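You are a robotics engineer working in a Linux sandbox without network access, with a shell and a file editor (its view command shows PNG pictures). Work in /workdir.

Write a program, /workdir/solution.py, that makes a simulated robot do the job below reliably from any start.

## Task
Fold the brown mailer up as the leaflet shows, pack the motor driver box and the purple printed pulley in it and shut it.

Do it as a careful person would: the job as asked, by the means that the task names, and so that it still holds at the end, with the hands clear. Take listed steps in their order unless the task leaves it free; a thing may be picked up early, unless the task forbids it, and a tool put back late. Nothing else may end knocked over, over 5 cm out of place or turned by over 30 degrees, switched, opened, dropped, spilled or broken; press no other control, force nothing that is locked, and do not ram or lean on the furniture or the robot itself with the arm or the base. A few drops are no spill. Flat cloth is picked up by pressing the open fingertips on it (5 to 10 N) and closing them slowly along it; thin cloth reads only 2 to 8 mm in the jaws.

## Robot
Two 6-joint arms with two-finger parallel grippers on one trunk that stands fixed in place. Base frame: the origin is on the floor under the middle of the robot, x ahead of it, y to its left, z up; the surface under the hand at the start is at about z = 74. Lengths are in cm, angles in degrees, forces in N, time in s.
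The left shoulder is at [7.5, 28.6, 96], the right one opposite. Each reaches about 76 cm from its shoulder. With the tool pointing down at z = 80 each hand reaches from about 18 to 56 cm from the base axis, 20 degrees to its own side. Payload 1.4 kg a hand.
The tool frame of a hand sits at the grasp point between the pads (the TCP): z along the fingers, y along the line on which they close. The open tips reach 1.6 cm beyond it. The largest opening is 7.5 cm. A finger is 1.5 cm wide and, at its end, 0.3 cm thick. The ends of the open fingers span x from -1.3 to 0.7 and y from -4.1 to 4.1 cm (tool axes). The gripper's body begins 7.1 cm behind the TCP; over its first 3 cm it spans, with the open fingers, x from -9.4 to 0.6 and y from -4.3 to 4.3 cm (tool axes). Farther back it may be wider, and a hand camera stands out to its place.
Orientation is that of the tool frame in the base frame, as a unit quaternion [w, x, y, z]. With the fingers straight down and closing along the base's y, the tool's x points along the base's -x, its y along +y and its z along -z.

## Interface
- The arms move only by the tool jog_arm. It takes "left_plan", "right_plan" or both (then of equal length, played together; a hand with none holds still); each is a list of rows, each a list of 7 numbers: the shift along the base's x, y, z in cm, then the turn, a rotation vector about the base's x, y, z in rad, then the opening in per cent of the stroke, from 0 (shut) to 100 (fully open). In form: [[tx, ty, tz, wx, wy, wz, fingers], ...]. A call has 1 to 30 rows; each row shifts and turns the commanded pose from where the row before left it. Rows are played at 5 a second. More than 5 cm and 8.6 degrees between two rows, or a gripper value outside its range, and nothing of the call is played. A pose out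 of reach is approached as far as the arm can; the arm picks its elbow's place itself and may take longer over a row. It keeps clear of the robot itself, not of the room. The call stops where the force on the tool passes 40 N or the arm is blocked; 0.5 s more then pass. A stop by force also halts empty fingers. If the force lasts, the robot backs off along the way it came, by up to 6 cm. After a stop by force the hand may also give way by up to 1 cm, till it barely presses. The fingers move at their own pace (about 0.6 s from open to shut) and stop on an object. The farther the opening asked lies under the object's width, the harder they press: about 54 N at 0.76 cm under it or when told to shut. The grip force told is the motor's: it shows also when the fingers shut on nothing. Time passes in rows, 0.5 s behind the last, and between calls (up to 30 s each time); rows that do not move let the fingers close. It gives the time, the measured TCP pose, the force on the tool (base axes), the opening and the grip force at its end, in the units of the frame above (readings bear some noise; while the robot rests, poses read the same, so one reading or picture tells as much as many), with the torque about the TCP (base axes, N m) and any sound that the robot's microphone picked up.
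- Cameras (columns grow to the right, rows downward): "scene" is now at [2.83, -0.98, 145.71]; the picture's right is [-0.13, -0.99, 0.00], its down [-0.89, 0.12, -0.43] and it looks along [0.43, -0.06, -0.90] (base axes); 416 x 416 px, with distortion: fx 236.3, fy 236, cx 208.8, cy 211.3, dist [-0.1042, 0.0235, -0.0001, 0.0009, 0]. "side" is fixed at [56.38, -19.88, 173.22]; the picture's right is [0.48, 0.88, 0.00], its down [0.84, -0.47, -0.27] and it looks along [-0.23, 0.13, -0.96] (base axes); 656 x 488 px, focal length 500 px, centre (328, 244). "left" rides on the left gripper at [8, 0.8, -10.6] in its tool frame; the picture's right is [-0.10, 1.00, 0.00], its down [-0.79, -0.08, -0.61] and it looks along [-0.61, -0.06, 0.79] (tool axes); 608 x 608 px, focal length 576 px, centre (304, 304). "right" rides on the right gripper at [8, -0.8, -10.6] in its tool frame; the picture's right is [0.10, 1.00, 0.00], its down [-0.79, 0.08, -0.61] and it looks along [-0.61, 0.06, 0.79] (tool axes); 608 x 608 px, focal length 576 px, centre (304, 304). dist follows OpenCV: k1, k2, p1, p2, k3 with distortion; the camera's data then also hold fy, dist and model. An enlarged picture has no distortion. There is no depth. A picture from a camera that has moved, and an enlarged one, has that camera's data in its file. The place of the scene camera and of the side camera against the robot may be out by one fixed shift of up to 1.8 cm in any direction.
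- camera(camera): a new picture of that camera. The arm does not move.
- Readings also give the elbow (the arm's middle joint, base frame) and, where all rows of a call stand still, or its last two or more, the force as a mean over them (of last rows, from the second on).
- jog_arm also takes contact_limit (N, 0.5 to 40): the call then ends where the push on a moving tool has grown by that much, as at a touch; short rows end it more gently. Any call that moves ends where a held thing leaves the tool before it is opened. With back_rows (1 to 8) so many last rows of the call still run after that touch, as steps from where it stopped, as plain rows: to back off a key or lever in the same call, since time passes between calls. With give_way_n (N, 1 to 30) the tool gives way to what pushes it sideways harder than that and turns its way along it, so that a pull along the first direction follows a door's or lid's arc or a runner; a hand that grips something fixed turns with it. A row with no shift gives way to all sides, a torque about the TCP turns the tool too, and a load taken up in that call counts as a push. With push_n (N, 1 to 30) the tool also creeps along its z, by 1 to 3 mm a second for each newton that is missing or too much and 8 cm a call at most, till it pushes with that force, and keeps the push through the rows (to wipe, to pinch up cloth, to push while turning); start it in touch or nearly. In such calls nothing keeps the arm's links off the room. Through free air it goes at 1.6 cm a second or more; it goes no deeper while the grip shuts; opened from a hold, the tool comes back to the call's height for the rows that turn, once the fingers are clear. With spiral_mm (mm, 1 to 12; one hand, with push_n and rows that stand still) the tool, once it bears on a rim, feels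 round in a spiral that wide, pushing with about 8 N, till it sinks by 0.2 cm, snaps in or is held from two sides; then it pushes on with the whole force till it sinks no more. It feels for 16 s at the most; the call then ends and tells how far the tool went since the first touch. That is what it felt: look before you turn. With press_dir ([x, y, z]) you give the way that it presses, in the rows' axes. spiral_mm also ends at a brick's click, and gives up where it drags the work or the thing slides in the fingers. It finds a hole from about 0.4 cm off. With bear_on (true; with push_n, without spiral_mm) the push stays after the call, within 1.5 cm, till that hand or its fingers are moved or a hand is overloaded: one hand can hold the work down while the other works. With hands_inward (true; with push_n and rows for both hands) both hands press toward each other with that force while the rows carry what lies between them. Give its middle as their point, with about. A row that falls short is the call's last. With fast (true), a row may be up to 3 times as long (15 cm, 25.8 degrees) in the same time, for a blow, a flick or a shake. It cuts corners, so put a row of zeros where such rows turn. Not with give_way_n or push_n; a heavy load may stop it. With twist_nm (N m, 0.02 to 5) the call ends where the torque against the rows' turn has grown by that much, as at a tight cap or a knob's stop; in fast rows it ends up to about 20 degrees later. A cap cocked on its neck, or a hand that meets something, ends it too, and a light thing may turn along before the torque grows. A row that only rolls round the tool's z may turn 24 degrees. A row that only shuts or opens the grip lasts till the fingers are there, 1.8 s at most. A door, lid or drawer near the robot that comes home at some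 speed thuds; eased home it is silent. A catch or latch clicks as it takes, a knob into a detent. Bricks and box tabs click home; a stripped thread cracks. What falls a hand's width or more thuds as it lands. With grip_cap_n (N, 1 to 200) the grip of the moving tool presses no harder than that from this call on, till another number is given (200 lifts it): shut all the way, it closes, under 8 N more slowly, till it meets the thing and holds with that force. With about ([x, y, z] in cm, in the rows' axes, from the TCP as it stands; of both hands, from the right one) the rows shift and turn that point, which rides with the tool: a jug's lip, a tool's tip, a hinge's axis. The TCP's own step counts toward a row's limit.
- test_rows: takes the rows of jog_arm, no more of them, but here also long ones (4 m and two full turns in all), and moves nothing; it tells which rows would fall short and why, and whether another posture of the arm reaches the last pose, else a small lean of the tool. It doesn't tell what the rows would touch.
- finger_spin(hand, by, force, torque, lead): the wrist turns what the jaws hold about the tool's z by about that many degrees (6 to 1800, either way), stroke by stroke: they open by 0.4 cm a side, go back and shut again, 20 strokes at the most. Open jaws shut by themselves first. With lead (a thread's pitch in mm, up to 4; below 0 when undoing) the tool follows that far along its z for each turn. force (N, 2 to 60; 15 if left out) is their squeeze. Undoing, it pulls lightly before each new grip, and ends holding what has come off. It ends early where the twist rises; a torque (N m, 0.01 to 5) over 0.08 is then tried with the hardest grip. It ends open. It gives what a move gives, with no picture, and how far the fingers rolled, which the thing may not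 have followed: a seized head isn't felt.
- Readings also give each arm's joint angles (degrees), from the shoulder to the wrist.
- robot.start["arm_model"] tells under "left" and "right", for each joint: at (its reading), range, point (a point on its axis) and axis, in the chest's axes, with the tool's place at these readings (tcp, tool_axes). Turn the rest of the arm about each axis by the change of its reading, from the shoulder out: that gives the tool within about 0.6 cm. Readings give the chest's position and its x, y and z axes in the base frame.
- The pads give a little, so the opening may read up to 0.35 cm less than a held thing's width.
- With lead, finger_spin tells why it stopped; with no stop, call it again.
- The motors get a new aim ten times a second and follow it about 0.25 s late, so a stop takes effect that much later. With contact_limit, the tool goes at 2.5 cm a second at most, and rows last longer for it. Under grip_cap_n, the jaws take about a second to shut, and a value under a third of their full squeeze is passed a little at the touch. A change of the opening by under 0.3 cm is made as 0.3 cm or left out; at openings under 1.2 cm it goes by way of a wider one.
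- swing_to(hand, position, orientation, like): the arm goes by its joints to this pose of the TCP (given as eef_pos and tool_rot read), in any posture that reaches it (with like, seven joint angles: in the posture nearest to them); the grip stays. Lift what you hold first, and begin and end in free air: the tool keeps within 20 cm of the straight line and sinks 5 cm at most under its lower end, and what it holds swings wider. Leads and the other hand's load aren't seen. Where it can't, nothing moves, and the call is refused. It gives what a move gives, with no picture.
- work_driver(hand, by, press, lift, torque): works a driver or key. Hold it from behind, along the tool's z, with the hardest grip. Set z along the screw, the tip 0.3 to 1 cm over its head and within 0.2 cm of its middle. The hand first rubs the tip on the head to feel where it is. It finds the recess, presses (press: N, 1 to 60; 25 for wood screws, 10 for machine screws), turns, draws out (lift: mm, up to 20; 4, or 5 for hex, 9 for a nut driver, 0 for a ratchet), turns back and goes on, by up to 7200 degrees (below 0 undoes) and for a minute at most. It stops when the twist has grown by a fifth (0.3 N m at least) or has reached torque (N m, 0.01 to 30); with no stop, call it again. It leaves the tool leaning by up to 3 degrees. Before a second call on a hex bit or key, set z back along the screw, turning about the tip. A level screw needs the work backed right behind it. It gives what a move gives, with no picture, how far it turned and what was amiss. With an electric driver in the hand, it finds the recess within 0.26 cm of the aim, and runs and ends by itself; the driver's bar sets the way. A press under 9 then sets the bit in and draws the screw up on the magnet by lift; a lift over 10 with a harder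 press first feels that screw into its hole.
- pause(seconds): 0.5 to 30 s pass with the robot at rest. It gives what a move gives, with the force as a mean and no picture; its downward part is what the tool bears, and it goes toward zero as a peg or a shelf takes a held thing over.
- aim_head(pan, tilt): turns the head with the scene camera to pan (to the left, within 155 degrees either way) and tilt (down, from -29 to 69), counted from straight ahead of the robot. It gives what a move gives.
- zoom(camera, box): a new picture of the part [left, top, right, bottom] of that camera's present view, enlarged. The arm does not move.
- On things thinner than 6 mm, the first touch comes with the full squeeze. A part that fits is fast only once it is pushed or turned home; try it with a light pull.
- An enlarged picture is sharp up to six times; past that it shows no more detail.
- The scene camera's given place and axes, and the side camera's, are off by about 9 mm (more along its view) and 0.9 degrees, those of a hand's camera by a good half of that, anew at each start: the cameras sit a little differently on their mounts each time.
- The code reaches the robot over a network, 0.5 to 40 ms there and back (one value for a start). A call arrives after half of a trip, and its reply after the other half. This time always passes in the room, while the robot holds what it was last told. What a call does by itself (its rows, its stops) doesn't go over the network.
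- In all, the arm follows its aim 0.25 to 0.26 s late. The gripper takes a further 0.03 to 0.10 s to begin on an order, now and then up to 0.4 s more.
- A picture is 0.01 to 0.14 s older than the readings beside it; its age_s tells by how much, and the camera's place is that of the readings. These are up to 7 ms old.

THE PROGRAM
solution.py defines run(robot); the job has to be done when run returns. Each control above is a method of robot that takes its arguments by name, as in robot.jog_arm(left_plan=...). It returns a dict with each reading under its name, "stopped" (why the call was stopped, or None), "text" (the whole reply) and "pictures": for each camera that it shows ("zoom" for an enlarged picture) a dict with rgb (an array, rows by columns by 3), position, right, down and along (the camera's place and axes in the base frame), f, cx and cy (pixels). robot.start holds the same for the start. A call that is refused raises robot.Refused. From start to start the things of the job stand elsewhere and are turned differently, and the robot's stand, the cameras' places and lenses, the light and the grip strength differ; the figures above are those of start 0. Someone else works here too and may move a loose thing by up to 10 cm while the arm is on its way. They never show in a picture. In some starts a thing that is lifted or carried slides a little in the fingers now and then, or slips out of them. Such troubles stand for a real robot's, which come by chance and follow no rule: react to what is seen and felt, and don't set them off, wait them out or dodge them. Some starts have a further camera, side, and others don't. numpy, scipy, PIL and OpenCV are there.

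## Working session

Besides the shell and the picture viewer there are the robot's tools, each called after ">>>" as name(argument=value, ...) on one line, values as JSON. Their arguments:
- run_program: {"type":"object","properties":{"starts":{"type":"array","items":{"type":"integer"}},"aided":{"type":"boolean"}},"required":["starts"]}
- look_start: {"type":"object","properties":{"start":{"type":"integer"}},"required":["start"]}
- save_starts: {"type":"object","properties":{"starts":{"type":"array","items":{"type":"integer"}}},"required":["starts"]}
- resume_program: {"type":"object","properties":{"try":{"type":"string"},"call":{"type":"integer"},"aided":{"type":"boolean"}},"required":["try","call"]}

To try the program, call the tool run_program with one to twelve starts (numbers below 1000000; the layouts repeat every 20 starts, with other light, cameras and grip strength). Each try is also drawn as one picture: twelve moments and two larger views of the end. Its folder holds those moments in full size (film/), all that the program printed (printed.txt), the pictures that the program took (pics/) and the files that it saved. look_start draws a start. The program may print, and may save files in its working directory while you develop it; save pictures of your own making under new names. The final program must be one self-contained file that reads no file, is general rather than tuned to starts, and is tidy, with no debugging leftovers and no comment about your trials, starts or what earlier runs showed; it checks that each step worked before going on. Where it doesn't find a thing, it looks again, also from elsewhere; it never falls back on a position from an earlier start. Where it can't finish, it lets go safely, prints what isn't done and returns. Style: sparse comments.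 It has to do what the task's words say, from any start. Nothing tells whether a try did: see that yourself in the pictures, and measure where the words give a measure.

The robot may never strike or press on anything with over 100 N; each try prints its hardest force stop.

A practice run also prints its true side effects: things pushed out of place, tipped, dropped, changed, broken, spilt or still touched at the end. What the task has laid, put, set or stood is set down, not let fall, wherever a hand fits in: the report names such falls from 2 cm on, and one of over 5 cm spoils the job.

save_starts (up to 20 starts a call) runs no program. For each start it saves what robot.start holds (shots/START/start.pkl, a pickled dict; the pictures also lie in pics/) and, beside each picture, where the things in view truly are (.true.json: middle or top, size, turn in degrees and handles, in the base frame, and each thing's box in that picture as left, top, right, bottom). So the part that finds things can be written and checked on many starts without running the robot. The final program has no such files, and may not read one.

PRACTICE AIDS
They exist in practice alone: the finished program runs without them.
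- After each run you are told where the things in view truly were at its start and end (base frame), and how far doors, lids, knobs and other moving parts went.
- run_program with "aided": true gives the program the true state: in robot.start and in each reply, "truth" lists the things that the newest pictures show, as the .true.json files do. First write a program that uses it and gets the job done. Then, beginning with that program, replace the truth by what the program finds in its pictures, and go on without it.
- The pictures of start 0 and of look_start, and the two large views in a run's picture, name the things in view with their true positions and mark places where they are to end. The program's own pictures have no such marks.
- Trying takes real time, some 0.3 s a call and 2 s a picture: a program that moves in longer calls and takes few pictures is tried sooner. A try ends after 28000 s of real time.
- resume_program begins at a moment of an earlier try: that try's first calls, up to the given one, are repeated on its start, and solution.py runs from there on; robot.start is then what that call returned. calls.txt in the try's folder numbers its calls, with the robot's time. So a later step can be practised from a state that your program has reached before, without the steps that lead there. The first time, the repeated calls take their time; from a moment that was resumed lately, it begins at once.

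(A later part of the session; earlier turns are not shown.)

```bash
cd /workdir; ls; wc -l src/*.py dev/*.py; cat src/core.py
```

```text
dev
pics
runs
shots
solution.py
src
start0
v
  115 src/card.py
  235 src/core.py
  131 src/eyes.py
   63 src/job.py
  112 src/view.py
  141 dev/base.py
   22 dev/bench.py
   25 dev/cal1.py
   32 dev/cal2.py
   41 dev/cal3.py
   13 dev/draw.py
   10 dev/exp.py
   56 dev/exp_a.py
   46 dev/exp_b.py
  151 dev/exp_c.py
   23 dev/exp_cal.py
   98 dev/exp_old.py
   79 dev/geo.py
   18 dev/guard_exp.py
   21 dev/guardfit.py
   29 dev/guardfit2.py
   95 dev/harness.py
   42 dev/ortho.py
   13 dev/sheet.py
   12 dev/show.py
   27 dev/tips.py
   54 dev/tools.py
 1704 total
import copy
from collections import namedtuple

import cv2
import numpy as np
from scipy.optimize import least_squares
from scipy.spatial.transform import Rotation

LEFT, RIGHT = 1, -1
NAME = {LEFT: "left", RIGHT: "right"}
X, Y, Z = np.eye(3)
MIRROR = np.diag([1.0, -1.0, 1.0])
OPEN = 7.5
TABLE = 74.0
STIFFNESS = np.array([80.0, 75, 80, 15, 11, 11])

Pose = namedtuple("Pose", "p R gap")


class Failed(Exception):
    pass


def vec(*a):
    return np.array(a, float)


def rot(axis, degrees):
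    return cv2.Rodrigues(axis * np.radians(degrees))[0]


def turn_between(a, b):
    return Rotation.from_matrix(b @ a.T).as_rotvec()


def cos(degrees):
    return np.cos(np.radians(degrees))


def sin(degrees):
    return np.sin(np.radians(degrees))


def tool(heading=0, tilt=0, pitch=0):
    """Fingers down, their slanted side toward `heading`; the wrist leans to the +y finger (tilt) and to the camera (pitch)."""
    return rot(Z, heading) @ rot(X, -tilt) @ rot(Y, -pitch) @ np.diag([-1.0, 1.0, -1.0])


def blend(a, b, t):
    R = Rotation.from_rotvec(turn_between(a.R, b.R) * t).as_matrix() @ a.R
    return Pose(a.p + (b.p - a.p) * t, R, a.gap + (b.gap - a.gap) * t)


def shifted(pose, by):
    return pose._replace(p=pose.p + by)


def carried(pose, frame):
    return Pose(frame.p + frame.R @ pose.p, frame.R @ pose.R, pose.gap)


def relative(pose, frame):
    return Pose(frame.R.T @ (pose.p - frame.p), frame.R.T @ pose.R, pose.gap)


def mirrored(pose):
    return Pose(MIRROR @ pose.p, MIRROR @ pose.R @ MIRROR, pose.gap)


def joints(side, pose):
    """The joint angles that reach a pose (as the right arm's), and how far it lies beyond the arm's length."""
    p, R, _ = mirrored(pose) if side == LEFT else pose
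    w = p - R @ vec(4.42, 0, 16.63) - vec(6, -30, 96)
    q1 = np.degrees(np.arctan2(w[1], w[0]))
    R1 = rot(Z, q1)
    z = R1.T @ R[:, 2]
    b = np.degrees(np.arctan2(z[0], z[2])) % 360
    q5 = 90 - np.degrees(np.arcsin(z[1]))
    w = R1.T @ w - vec(2 + 7.4 * sin(b), 0, 7.4 * cos(b))
    upper, fore = 26.4, np.hypot(24.5, 6)
    c = (w @ w - upper ** 2 - fore ** 2) / (2 * upper * fore)
    e = np.arccos(np.clip(c, -1, 1))
    q2 = np.degrees(np.arctan2(w[0], w[2]) - np.arctan2(fore * np.sin(e), upper + fore * np.cos(e)))
    q3 = np.degrees(e + np.arctan2(6, 24.5))
    M = (R1 @ rot(Y, b) @ rot(X, q5 - 90)).T @ R
    return vec(q1, q2, q3, b - q2 - q3, q5, np.degrees(np.arctan2(M[1, 0], M[0, 0]))), max(abs(c) - 1, 0)


def joint_room(side, pose):
    """Degrees left to the nearest joint limit at this pose; negative where it is out of reach."""
    q, beyond = joints(side, pose)
    return min((q - vec(-148, -88, 14, -88, 2, -118)).min(), (vec(173, 118, 175, 88, 178, 118) - q).min()) - 100 * beyond


def stand_room(side, pose):
    """Centimetres left between the hand and the robot's stand."""
    balls = np.array([(9, 0.8 * side, -11.4, 3.2), (0, pose.gap / 2, 1.6, 2.5), (0, -pose.gap / 2, 1.6, 2.5), (-4.4, 0, -16.6, 4)]
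                     + [(x, y, z, 5.7) for x in (-6.5, -2.1) for y in (-2.8, 2.8) for z in (-7.1, -10)])
    off = (balls[:, :3] @ pose.R.T + pose.p)[:, ::2] - (14.9, 84.8)
    return (np.linalg.norm(np.maximum(off, 0), axis=1) + np.minimum(off.max(1), 0) - balls[:, 3]).min()


def chain(q):
    """The right arm at these angles: the tool's pose, and each joint's place and axis."""
    R, p, places, axes = np.eye(3), vec(6, -30, 96), [], []
    for angle, axis, link in zip(q - vec(0, 0, 0, 0, 90, 0), (Z, Y, Y, Y, X, Z),
                                 ((2, 0, 0), (0, 0, 26.4), (-6, 0, 24.5), (0, 0, 7.4), (0, 0, 0), (4.42, 0, 16.63))):
        places.append(p)
        axes.append(R @ axis)
        R = R @ rot(axis, angle)
        p = p + R @ vec(*link)
    return Pose(p, R, 0.0), np.array(places), np.array(axes)


def weight_torques(q):
    hand, at, axes = chain(q)
    masses = vec(0, 1.3, 1.0, 0.45, 0.4, 0.7)
    centres = np.array([at[0], *(at[1:4] + at[2:5]) / 2, at[4] + hand.R @ vec(0, 0, 4), at[4] + hand.R @ vec(3, 0, 9)])
    return vec(*(np.cross(centres[j:] - at[j], -0.0981 * masses[j:, None] * Z).sum(0) @ axes[j] for j in range(6)))


def pushing(side, pose, force):
    """The aim at which the soft joints make the fingertips, standing at `pose`, push with this force."""
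    hand, at, axes = chain(q := joints(side, pose)[0])
    force = MIRROR @ force if side == LEFT else force
    torques = np.einsum("ij,ij->i", np.cross(hand.p + 1.6 * hand.R[:, 2] - at, force), axes) / 100
    bent = chain(q + np.degrees(torques / STIFFNESS))[0]
    if side == LEFT:
        hand, bent = mirrored(hand), mirrored(bent)
    return Pose(pose.p + bent.p - hand.p, bent.R @ hand.R.T @ pose.R, pose.gap)


class ArmError:
    """How a hand's true pose differs from its reading: the joints' offsets, their sag, and the world frame's own error."""

    def __init__(self, side, offsets=np.zeros(6), sag=np.zeros(6), frame=np.zeros(4)):
        self.side, self.offsets, self.sag, self.frame = side, offsets, sag, frame

    def true(self, reading, q=None, torques=None):
        q = joints(self.side, reading)[0] if q is None else q
        torques = weight_torques(q) if torques is None else torques
        plain, bent = chain(q)[0], chain(q + self.offsets + self.sag * torques)[0]
        if self.side == LEFT:
            plain, bent = mirrored(plain), mirrored(bent)
        G = rot(Z, self.frame[3])
        p = G @ (reading.p + bent.p - plain.p - 35 * X) + 35 * X + self.frame[:3]
        return Pose(p, G @ bent.R @ plain.R.T @ reading.R, reading.gap)

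    def reading(self, pose):
        guess = pose
        for _ in range(3):
            got = self.true(guess)
            guess = Pose(guess.p + pose.p - got.p, pose.R @ got.R.T @ guess.R, pose.gap)
        return guess


class Place:
    """A frame on the table: u ahead, v to the left. Poses are written for the left hand and mirrored for the right."""

    def __init__(self, x, y, yaw):
        self.origin, self.yaw, self.R = vec(x, y, TABLE), yaw, rot(Z, yaw)

    def point(self, u, v, z=0.0):
        return self.origin + self.R @ vec(u, v, z)

    def local(self, p):
        return self.R.T @ (p - self.origin)

    def pose(self, side, at, R, gap=0.0, ref=(0, 0, 1.6), force=None):
        """The pose that puts the tool's point `ref` at `at`, pushing with `force`."""
        pose = Pose(vec(*at) - R @ vec(*ref), R, gap)
        p, R, _ = mirrored(pose) if side == RIGHT else pose
        pose = Pose(self.origin + self.R @ p, self.R @ R, gap)
        return pose if force is None else pushing(side, pose, self.R @ (vec(*force) * vec(1, side, 1)))


class Arms:
    """Moves the hands in true poses; `sent` is the same aim as the motors count it."""

    def __init__(self, robot):
        self.robot, self.now = robot, robot.start
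        self.sent = {side: self.reading(side) for side in NAME}
        self.set_errors({side: ArmError(side) for side in NAME})

    def set_errors(self, errors):
        self.error = errors
        self.aim = {side: errors[side].true(self.sent[side]) for side in NAME}

    def reading(self, side):
        w, x, y, z = self.now[NAME[side] + "_tool_rot"]
        R = Rotation.from_quat([x, y, z, w]).as_matrix()
        return Pose(vec(*self.now[NAME[side] + "_eef_pos"]), R, self.now[NAME[side] + "_width"])

    def read(self, side):
        return self.error[side].true(self.reading(side))

    def lag(self, side):
        return self.read(side).p - self.aim[side].p

    def move(self, goals, step=4.0, turn=7.5, rest=0, **options):
        """Takes each hand through its poses; False if the arm stopped or fell short."""
        goals = {side: [g] if isinstance(g, Pose) else list(g) for side, g in goals.items()}
        paths = {side: [self.aim[side]] for side in goals}
        for k in range(max(map(len, goals.values()))):
            legs = {side: (paths[side][-1], g[min(k, len(g) - 1)]) for side, g in goals.items()}
            need = max(max(np.linalg.norm(b.p - a.p) / step, np.degrees(np.linalg.norm(turn_between(a.R, b.R))) / turn)
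                       for a, b in legs.values())
            n = max(1, int(np.ceil(need - 1e-6)))
            for side, (a, b) in legs.items():
                paths[side] += [blend(a, b, i / n) for i in range(1, n + 1)]
        paths = {side: path[1:] + [path[-1]] * rest for side, path in paths.items()}
        return all(self.play({side: path[i:i + 30] for side, path in paths.items()}, options)
                   for i in range(0, len(next(iter(paths.values()))), 30))

    def play(self, paths, options):
        sent = {side: [self.sent[side]] + [self.error[side].reading(p) for p in path] for side, path in paths.items()}
        plans = {NAME[side] + "_plan": [[*map(float, b.p - a.p), *map(float, turn_between(a.R, b.R)),
                                         float(np.clip(100 * b.gap / OPEN, 0, 100))] for a, b in zip(path, path[1:])]
                 for side, path in sent.items()}
        self.now = self.robot.jog_arm(**plans, **options)
        done = not self.now["stopped"] and "out of reach" not in self.now["text"]
        for side, path in paths.items():
            self.aim[side], self.sent[side] = path[-1], sent[side][-1]
            if not done:
                self.sent[side] = self.reading(side)._replace(gap=path[-1].gap)
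                self.aim[side] = self.error[side].true(self.sent[side])
        return done

    def travel(self, goals, height=12.0):
        """Up, across and down to each pose."""
        paths = {}
        for side, goal in goals.items():
            z, here = max(TABLE + height, goal.p[2]), self.aim[side]
            paths[side] = [here._replace(p=vec(*here.p[:2], max(here.p[2], z))), goal._replace(p=vec(*goal.p[:2], z)), goal]
        return self.move(paths, step=4.4)
```

```bash
cd /workdir; cat src/card.py src/job.py
```

```text
from core import *

THICK = 0.28
WALL_U, SIDE_V, EAR_V, WING_V = 5.39, 9.33, 9.0, 8.2
HEIGHT, LID_U, TUCK_U, TOP_V, INNER_V, EDGE_V = 5.88, 11.28, 21.73, 15.21, 15.87, 21.38


def blank_panels():
    """name: (parent, a point of its crease, the way it extends from there, outline), all in the flat blank."""
    def both(half):
        return half + [(u, -v) for u, v in half[::-1]]

    def across(half):
        return half + [(-u, v) for u, v in half[::-1]]

    notch = [(-11.23 + 1.12 * cos(a), 1.12 * sin(a)) for a in (15, 45, 70, 90)]
    corner = [(24.9 + 2.2 * sin(a), 5.5 + 2.2 * cos(a)) for a in (0, 30, 60, 90)]
    ear = [(5.71, 9.0), (5.71, 13.4), (6.1, 13.82), (9.47, 13.82), (10.87, 11.38), (11.05, 9.0)]
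    wing = [(11.58, 8.2), (11.72, 8.97), (12.05, 9.7), (12.68, 10.62), (13.6, 11.5), (16.0, 13.1), (19.35, 13.1), (21.1, 8.2)]
    panels = {"base": (None, (WALL_U, 0), (-1, 0), both([(-WALL_U, SIDE_V), (WALL_U, SIDE_V)])),
              "front": ("base", (-WALL_U, 0), (-1, 0), both(notch + [(-11.23, EAR_V), (-WALL_U, EAR_V)])),
              "back": ("base", (WALL_U, 0), (1, 0), both([(WALL_U, EAR_V), (LID_U, EAR_V)])),
              "lid": ("back", (LID_U, 0), (1, 0), both([(LID_U, WING_V), (TUCK_U, WING_V)])),
              "tuck": ("lid", (TUCK_U, 0), (1, 0), both([(TUCK_U, 7.7)] + corner))}
    for s in NAME:
        for name, parent, v, outline in (
                ("front ear", "front", EAR_V, [(-u, v) for u, v in ear]), ("back ear", "back", EAR_V, ear),
                ("wing", "lid", WING_V, wing),
                ("outer", "base", SIDE_V, across([(WALL_U, SIDE_V), (5.53, 9.83), (5.53, TOP_V)])),
                ("top", ("outer", s), TOP_V, across([(5.09, TOP_V), (5.07, INNER_V)])),
                ("inner", ("top", s), INNER_V, across([(5.07, INNER_V), (4.76, EDGE_V), (3.95, EDGE_V), (3.7, 21.62),
                                                       (1.95, 21.62), (1.7, EDGE_V)]))):
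            panels[name, s] = (parent, (0, s * v), (0, s), [(u, s * v) for u, v in outline])
    return panels


PANELS = blank_panels()
SLOTS = [[(a * u, s * v) for u, v in ((1.67, 8.34), (3.97, 8.34), (3.97, 8.85), (1.67, 8.85))] for a in (1, -1) for s in NAME]


def inside(outline, uv):
    a = np.array(outline)
    b = np.roll(a, -1, 0)
    u, v = uv[:, :1], uv[:, 1:2]
    crossing = a[:, 0] + (v - a[:, 1]) * (b[:, 0] - a[:, 0]) / (b[:, 1] - a[:, 1] + 1e-12)
    return (((a[:, 1] > v) != (b[:, 1] > v)) & (u < crossing)).sum(1) % 2 == 1


def rim_points():
    """Points along the panels' rims: panel, place, outward normal, and the panel beyond (-1 at a cut edge)."""
    rows = []
    loops = [(i, p[3]) for i, p in enumerate(PANELS.values())] + [(0, slot) for slot in SLOTS]
    for k, (i, loop) in enumerate(loops):
        for a, b in zip(np.array(loop), np.roll(loop, -1, 0)):
            length = np.linalg.norm(b - a)
            normal = vec(b[1] - a[1], a[0] - b[0]) / length
            if inside(loop, ((a + b) / 2 + 0.02 * normal)[None])[0] != (k >= len(PANELS)):
                normal = -normal
            n = int(np.ceil(length / 0.6))
            rows += [[i, *(a + (b - a) * (j + 0.5) / n), *normal] for j in range(n)]
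    rows = np.array(rows)
    beyond = np.full(len(rows), -1)
    probe = rows[:, 1:3] + 0.03 * rows[:, 3:5]
    for i, panel in enumerate(PANELS.values()):
        beyond[inside(panel[3], probe) & (rows[:, 0] != i)] = i
    return rows[:, 0].astype(int), rows[:, 1:3], rows[:, 3:5], beyond


RIM_PANEL, RIM_AT, RIM_OUT, RIM_BEYOND = rim_points()


class Card:
    """The mailer as it stands: its place on the table and the angle of each crease."""

    def __init__(self, x, y, yaw, angles=None):
        self.place, self.angles = Place(x, y, yaw), {name: (angles or {}).get(name, 0.0) for name in PANELS}
        raised = THICK / 2 + 2 * WALL_U * max(0, -sin(self.angles["base"]))
        frames = {None: (self.place.R, self.place.origin + raised * Z)}
        for name, (parent, at, out, _) in PANELS.items():
            R, t = frames[parent]
            turn = rot(vec(out[1], -out[0], 0), self.angles[name])
            frames[name] = (R @ turn, t + R @ (vec(*at, 0) - turn @ vec(*at, 0)))
        self.R, self.t = (np.array([frames[name][k] for name in PANELS]) for k in (0, 1))

    def changed(self, by=(0, 0, 0), angles=None):
        x, y = self.place.origin[:2]
        return Card(x + by[0], y + by[1], self.place.yaw + by[2], {**self.angles, **(angles or {})})

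    def bent(self, *pairs):
        return self.changed(angles=dict(pairs))

    def frame(self, panel):
        i = list(PANELS).index(panel)
        return Pose(self.t[i], self.R[i], 0.0)

    def pose(self, panel, side, at, R, gap=0.0, ref=(0, 0, 1.6)):
        """A hand's pose on a panel, written as for the left hand on the flat blank."""
        pose = Pose(vec(*at) - R @ vec(*ref), R, gap)
        return carried(mirrored(pose) if side == RIGHT else pose, self.frame(panel))

    def points(self, panel, uvz):
        return np.einsum("nij,nj->ni", self.R[panel], uvz) + self.t[panel]

    def outlines(self):
        return [np.array(panel[3]) @ R[:, :2].T + t for panel, R, t in zip(PANELS.values(), self.R, self.t)]

    def hits(self, eye, points):
        """For each ray from the eye through a point, and each panel: how far along the ray it is met (inf if not)."""
        out = np.full((len(points), len(PANELS)), np.inf)
        for i, panel in enumerate(PANELS.values()):
            o, d = (eye - self.t[i]) @ self.R[i], (points - eye) @ self.R[i]
            along = -o[2] / (d[:, 2] + 1e-12)
            met = inside(panel[3], o[:2] + d[:, :2] * along[:, None]) & (along > 0)
            out[met, i] = along[met]
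        return out
from eyes import *

FLOOR = Place(0, 0, 0)
SURVEY = [((-2, 14, 16), (0, 0, -15)), ((-2, 14, 8), (0, 15, -10)), ((-2, 16, 5), (0, 45, 0)), ((0, 12, 12), (-45, 0, 0)),
          ((0, 8, 10), (-90, 0, 10)), ((0, 8, 6), (-90, 0, 30)), ((-5, 4, 8), (-90, -20, 0)), ((0, 0, 14), (-120, 0, -10)),
          ((0, -4, 12), (-90, 0, 10)), ((6, 10, 12), (-30, 20, 10)), ((10, 10, 6), (0, 20, 20)), ((3, 16, 11), (-50, 30, -5))]


class Job:
    def __init__(self, robot):
        self.robot = robot
        self.arms = Arms(robot)
        self.eyes = Eyes(robot, self.arms)
        self.card = None

    def park(self, *sides):
        self.arms.travel({side: FLOOR.pose(side, (27, 40, 18), tool(), OPEN) for side in sides or NAME}, 18)

    def find_blank(self):
        for pan, tilt in ((0, 62), (20, 55), (-20, 55)):
            self.eyes.turn_head(pan, tilt)
            card, match = locate(self.eyes.scene(vec(42, pan / 2, TABLE), 48), Card(38, 0, 0), 35, range(-180, 180, 3))
            view = self.eyes.scene(card.place.point(7, 0), 27)
            x, _ = fit(lambda x: [(view, card.changed(x))], np.zeros(3), (1, 1, 3), (2.0, 1.2, 0.8))
            card = card.changed(x)
            views = [self.eyes.scene(card.place.point(*uv), 15) for uv in ((0, 11), (0, -11), (16, 0))]
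            error, quality = fit(lambda x: [(v.moved(x[:3], x[3:]), card) for v in views], np.zeros(6),
                                 [1.5] * 3 + [0.02] * 3, (1.0, 0.6, 0.4, 0.25, 0.2))
            note("blank", card.place.origin, card.place.yaw, match, quality, error[:3], np.degrees(error[3:]))
            if match > 0.5 and quality > 0.6:
                self.eyes.head_error, self.card = error, card
                return
        raise Failed("the flat mailer was not found")

    def sight_hand(self, side):
        """Looks at the blank with one hand's camera from many postures."""
        shots = []
        self.eyes.mounts.pop(side, None)
        for at, angles in SURVEY:
            pose = self.card.place.pose(side, at, tool(*angles), OPEN)
            if joint_room(side, pose) > 3:
                (self.arms.move if shots else self.arms.travel)({side: pose})
                shots.append((self.arms.reading(side), self.eyes.hand(side)))
        self.park(side)
        reading, view = shots[0]
        mount = self.eyes.mounts[side] = camera_mount(side, view, reading, np.max([v.light for _, v in shots], 0))
        fitted = [(reading, *aligned(view, self.card)) for reading, view in shots]
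        note("mount", mount[0], vec(*[q for *_, q in fitted]))
        return [Sighting(side, reading, view, self.card, mount) for reading, view, quality in fitted if quality > 0.5]

    def calibrate(self):
        self.park()
        for _ in range(3):
            self.find_blank()
            sightings = self.sight_hand(LEFT) + self.sight_hand(RIGHT)
            arms, misses = fit_arms(sightings)
            note("misses", misses, arms[LEFT][0].frame, "sag", arms[LEFT][0].sag, arms[RIGHT][0].sag)
            if all(sum(s.side == side and miss < 0.5 for s, miss in zip(sightings, misses)) >= 5 for side in NAME):
                self.arms.set_errors({side: error for side, (error, _) in arms.items()})
                for side, (_, turn) in arms.items():
                    self.eyes.mounts[side] = (self.eyes.mounts[side][0], self.eyes.mounts[side][1] @ cv2.Rodrigues(turn)[0].T)
                return
        raise Failed("the hands' cameras don't agree with the arms")
```

```bash
cd /workdir; cat src/view.py src/eyes.py
```

```text
from card import *


class View:
    """A picture without distortion, with the place of its camera."""

    def __init__(self, picture):
        self.f, self.centre = picture["f"], vec(picture["cx"], picture["cy"]) - 0.5
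        self.eye = vec(*picture["position"])
        u, _, vt = np.linalg.svd(np.array([picture["right"], picture["down"], picture["along"]], float))
        self.axes = u @ vt
        self.rgb = cv2.GaussianBlur(np.asarray(picture["rgb"], np.float32), (0, 0), 0.9)
        r, g, b = np.moveaxis(self.rgb, -1, 0)
        brown = np.clip(((r - b) / (r + 20) - 0.1) / 0.18, 0, 1)
        self.brown = brown * np.clip((0.1 - np.abs((g - b) / (r + 20) - 0.6 * (r - b) / (r + 20))) / 0.04, 0, 1)
        self.light = np.log(r + g + 30)

    def moved(self, shift, turn):
        other = copy.copy(self)
        other.eye, other.axes = self.eye + shift, self.axes @ Rotation.from_rotvec(turn).as_matrix().T
        return other

    def project(self, points):
        d = (np.atleast_2d(points) - self.eye) @ self.axes.T
        return self.centre + self.f * d[:, :2] / np.maximum(d[:, 2:], 0.1)

    def on_plane(self, pixels, z):
        pixels = np.atleast_2d(pixels)
        d = np.c_[(pixels - self.centre) / self.f, np.ones(len(pixels))] @ self.axes
        return self.eye + d * ((z - self.eye[2]) / d[:, 2:])

    def scale(self, points):
        """Pixels to the centimetre at these points."""
        return self.f / np.maximum((np.atleast_2d(points) - self.eye) @ self.axes[2], 1.0)

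    def holds(self, pixels, margin=2):
        return ((pixels > margin) & (pixels < vec(*self.rgb.shape[1::-1]) - 1 - margin)).all(-1)


def sample(image, pixels):
    pixels = pixels.astype(np.float32)
    return cv2.remap(image, pixels[..., 0], pixels[..., 1], cv2.INTER_LINEAR, borderMode=cv2.BORDER_REPLICATE)


class Edges:
    """The edges of the card that a view should show."""

    def __init__(self, view, card):
        normals = card.R[:, :, 2]
        face = np.sign(np.einsum("ij,ij->i", normals, view.eye - card.t))
        local = np.c_[RIM_AT, face[RIM_PANEL] * THICK / 2]
        P = card.points(RIM_PANEL, local)
        out = np.einsum("nij,nj->ni", card.R[RIM_PANEL][:, :, :2], RIM_OUT)
        along = np.cross(normals[RIM_PANEL], out)
        pixel = view.project(P)
        way = (view.project(P + 0.1 * along) - pixel)[:, ::-1] * (1, -1)
        way /= np.linalg.norm(way, axis=1, keepdims=True) + 1e-9
        spread = np.einsum("ni,ni->n", view.project(P + 0.1 * out) - pixel, way) / (0.1 * view.scale(P))
        way *= np.sign(spread)[:, None]
        bent = np.einsum("ni,ni->n", normals[RIM_PANEL], normals[RIM_BEYOND]) < cos(35)
        keep = np.flatnonzero(view.holds(pixel) & ((RIM_BEYOND < 0) | bent) & (np.abs(spread) > 0.08))
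        gap = 0.4 / np.linalg.norm(P[keep] - view.eye, axis=1)
        front = card.hits(view.eye, P[keep] - 0.15 * out[keep])
        front[np.arange(len(keep)), RIM_PANEL[keep]] = np.inf
        keep = keep[front.min(1) > 1 - gap]
        beside = P[keep] + 0.1 * (way[keep] @ view.axes[:2])
        behind = card.hits(view.eye, beside)
        behind[np.arange(len(keep)), RIM_PANEL[keep]] = np.inf
        self.free = np.isinf(behind.min(1))
        self.panel, self.local, self.pixel, self.way = RIM_PANEL[keep], local[keep], pixel[keep], way[keep]
        self.scale, self.view = view.scale(P[keep]), view

    def strengths(self, offsets):
        """How much the picture looks like each edge at these offsets (cm) across it."""
        at = self.pixel[:, None] + self.way[:, None] * (self.scale[:, None] * offsets)[..., None]
        step = 1.6 * self.way[:, None]
        inner, outer = sample(self.view.brown, at - step), sample(self.view.brown, at + step)
        shade = sample(self.view.light, at - step) - sample(self.view.light, at + step)
        outline = np.maximum(inner - outer, inner * np.clip(shade, 0, 0.6) / 0.6)
        overlap = inner * np.clip(np.abs(shade), 0, 0.25) / 0.25
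        return np.where(self.free[:, None], outline, 0.7 * overlap) * self.view.holds(at)

    def find(self, reach):
        """Moves each edge to where the picture shows it, within reach (cm); gives how clearly it shows."""
        offsets = np.linspace(-reach, reach, 2 * int(min(reach * self.scale.max(), 40)) + 3)
        strength = self.strengths(offsets)
        rating = cv2.GaussianBlur((strength * np.exp(-0.5 * (offsets / reach) ** 2)).astype(np.float32), (5, 1), 1.0)
        best = rating.argmax(1)
        self.found = self.pixel + self.way * (self.scale * offsets[best])[:, None]
        self.weight = np.clip((strength[np.arange(len(best)), best] - 0.15) / 0.35, 0, 1)
        return self.weight

    def misfit(self, view, card):
        d = view.project(card.points(self.panel, self.local)) - self.found
        return self.weight * np.einsum("ni,ni->n", d, self.way) / self.scale


def fit(model, start, spread, reaches):
    """Fits the numbers that `model` turns into (view, card) pairs; `spread` tells how far each may be off."""
    x, spread = np.zeros(len(start)), vec(*spread)
    for reach in reaches:
        edges = [Edges(view, card) for view, card in model(start + x * spread)]
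        for e in edges:
            e.find(reach)

        def residuals(x):
            pairs = model(start + x * spread)
            return np.concatenate([e.misfit(*pair) for e, pair in zip(edges, pairs)] + [0.12 * reach * x])

        x = least_squares(residuals, x, loss="cauchy", f_scale=0.25 * reach, max_nfev=6).x
    shown = np.concatenate([Edges(view, card).find(0.15) for view, card in model(start + x * spread)])
    return start + x * spread, shown.mean()
from view import *


def fingertips(light):
    """Where the two open fingertips lie in a hand camera's picture."""
    window = cv2.normalize(light[150:450], None, 0, 255, cv2.NORM_MINMAX).astype(np.uint8)
    dark = cv2.threshold(window, 0, 1, cv2.THRESH_BINARY_INV + cv2.THRESH_OTSU)[1]
    parts = cv2.connectedComponents(cv2.morphologyEx(dark, cv2.MORPH_OPEN, np.ones((3, 3), np.uint8)))[1]
    tips = []
    for column in (90, 517):
        rows, columns = np.nonzero(parts == parts[-1, column])
        top = rows < rows.min() + 10
        tips.append((columns[top].mean(), rows[top].mean() + 150))
    return np.array(tips)


def camera_mount(side, view, reading, light):
    """The hand camera's place and axes in the tool frame, the place corrected by where it sees the fingertips."""
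    eye, axes = reading.R.T @ (view.eye - reading.p), view.axes @ reading.R
    rays = np.c_[(fingertips(light) - view.centre) / view.f, [1, 1]] @ axes
    apart = vec(0, OPEN + 0.38, 0)
    depths = np.linalg.lstsq(np.c_[-rays[0], rays[1]], apart, rcond=None)[0]
    seen = vec(0.53, 0, 1.5) - depths @ rays / 2
    sound = np.linalg.norm(seen - eye) < 2.0 and np.linalg.norm(np.c_[-rays[0], rays[1]] @ depths - apart) < 0.4
    return (seen if sound else eye), axes


def aligned(view, card):
    """A hand camera's view, moved so that it agrees with the flat blank; and how well it does."""
    cell = 8
    n, margin = view.rgb.shape[0] // cell, int(view.f * np.radians(9) / cell)
    grid = (np.mgrid[-margin:n + margin, -margin:n + margin][::-1].reshape(2, -1).T + 0.5) * cell - 0.5
    shape = np.isfinite(card.hits(view.eye, view.on_plane(grid, TABLE + THICK)).min(1)).reshape(n + 2 * margin, -1)
    brown, light = (cv2.resize(image, (n, n), interpolation=cv2.INTER_AREA) for image in (view.brown, view.light))
    evidence = (brown - 0.5) * (light > np.percentile(light, 80) - 0.6)
    score = cv2.matchTemplate(shape.astype(np.float32), evidence.astype(np.float32), cv2.TM_CCORR)
    down, right = (np.array(np.unravel_index(score.argmax(), score.shape)) - margin) * cell / view.f
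    start = np.r_[0, 0, 0, view.axes[1] * right - view.axes[0] * down]
    x, quality = fit(lambda x: [(view.moved(x[:3], x[3:]), card)], start, [1] * 3 + [0.06] * 3, (1.5, 1.2, 0.8, 0.5, 0.3, 0.2))
    return view.moved(x[:3], x[3:]), quality


class Sighting:
    """A hand's true pose as its camera tells it, with a weight for each direction."""

    def __init__(self, side, reading, view, card, mount):
        self.side, self.reading = side, reading
        self.q = joints(side, reading)[0]
        self.torques = weight_torques(self.q)
        self.R = view.axes.T @ mount[1]
        self.p = view.eye - self.R @ mount[0]
        edges = Edges(view, card)
        edges.find(0.2)

        def misfit(x):
            return edges.misfit(view.moved(x[:3] + np.cross(x[3:], view.eye - self.p), x[3:]), card)

        J = np.array([(misfit(1e-3 * d) - misfit(np.zeros(6))) / 1e-3 for d in np.eye(6)]).T / 0.25
        spread = np.linalg.inv(J.T @ J + 1e-3 * np.eye(6)) + np.diag([0.1] * 3 + [0.004] * 3) ** 2
        self.weight = np.linalg.cholesky(np.linalg.inv(spread)).T

    def misfit(self, error, mount_turn):
        pose = error.true(self.reading, self.q, self.torques)
        return np.r_[self.p - pose.p, turn_between(pose.R @ cv2.Rodrigues(mount_turn)[0], self.R)]


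def fit_arms(sightings):
    """Each arm's error and its camera's turn on the mount, and how far each sighting stays off them."""
    sag = vec(0.1, 0.1, 0.1, 0.65, 0.65, 0.65)
    spread = np.r_[[3] * 6, 0.5 * sag, [0.01] * 3]

    def model(x):
        parts = dict(zip(NAME, x[4:].reshape(2, -1) * spread))
        return {side: (ArmError(side, c[:6], sag + c[6:12], x[:4] * vec(2, 2, 0.5, 1.5)), c[12:]) for side, c in parts.items()}

    def residuals(x):
        arms = model(x)
        return np.concatenate([s.weight @ s.misfit(*arms[s.side]) for s in sightings] + [x])

    arms = model(least_squares(residuals, np.zeros(4 + 2 * len(spread)), loss="soft_l1", f_scale=2.0, max_nfev=12).x)
    return arms, vec(*(np.linalg.norm(s.misfit(*arms[s.side])[:3]) for s in sightings))


class Eyes:
    def __init__(self, robot, arms):
        self.robot, self.arms = robot, arms
        self.head, self.head_error, self.mounts = None, np.zeros(6), {}

    def turn_head(self, pan, tilt):
        self.arms.now = self.robot.aim_head(pan=pan, tilt=tilt)
        self.head, self.head_error = self.robot.camera(camera="scene")["pictures"]["scene"], np.zeros(6)

    def scene(self, point, half):
        """An enlarged picture from the head that reaches `half` centimetres round the point."""
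        head = self.head
        shift, turn = self.head_error[:3], cv2.Rodrigues(self.head_error[3:])[0]
        d = np.array([head["right"], head["down"], head["along"]]) @ turn.T @ (point - head["position"] - shift)
        lens = np.array([[head["f"], 0, head["cx"]], [0, head.get("fy", head["f"]), head["cy"]], [0, 0, 1]], float)
        pixel = cv2.projectPoints(d[None], np.zeros(3), np.zeros(3), lens, vec(*head.get("dist", [0] * 5)))[0].ravel()
        size = min(head["rgb"].shape[:2])
        radius = min(half * head["f"] / d[2], size / 2 - 1)
        x, y = np.clip(pixel, radius, size - radius)
        box = [int(round(b)) for b in (x - radius, y - radius, x + radius, y + radius)]
        return View(self.robot.zoom(camera="scene", box=box)["pictures"]["zoom"]).moved(shift, self.head_error[3:])

    def hand(self, side):
        view = View(self.robot.camera(camera=NAME[side])["pictures"][NAME[side]])
        if side in self.mounts:
            pose, (eye, axes) = self.arms.read(side), self.mounts[side]
            view.eye, view.axes = pose.p + pose.R @ eye, axes @ pose.R.T
        return view


def locate(view, card, reach, yaws):
    """Shifts and turns the card to where its outline holds the brown best; also gives how well (up to 1)."""
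    cell, half = 0.6, 62
    n = half + int(reach / cell)
    grid = np.mgrid[-n:n + 1, -n:n + 1].reshape(2, -1).T * cell + card.place.origin[:2]
    pixels = view.project(np.c_[grid, np.full(len(grid), TABLE)]).reshape(2 * n + 1, -1, 2)
    brown = (sample(view.brown, pixels) * view.holds(pixels)).astype(np.float32)
    best = (-np.inf,)
    for yaw in yaws:
        shape = np.zeros((2 * half + 1,) * 2, np.uint8)
        for outline in card.changed((0, 0, yaw)).outlines():
            cells = (view.on_plane(view.project(outline), TABLE) - card.place.origin)[:, 1::-1] / cell + half
            cv2.fillPoly(shape, [np.round(cells * 16).astype(np.int32)], 1, shift=4)
        border = cv2.dilate(shape, np.ones((7, 7))) - shape
        score = cv2.matchTemplate(brown, (shape / shape.sum() - 0.5 * border / border.sum()).astype(np.float32), cv2.TM_CCORR)
        i, j = np.unravel_index(score.argmax(), score.shape)
        best = max(best, (score[i, j], (i + half - n) * cell, (j + half - n) * cell, yaw))
    return card.changed(best[1:]), best[0]
```

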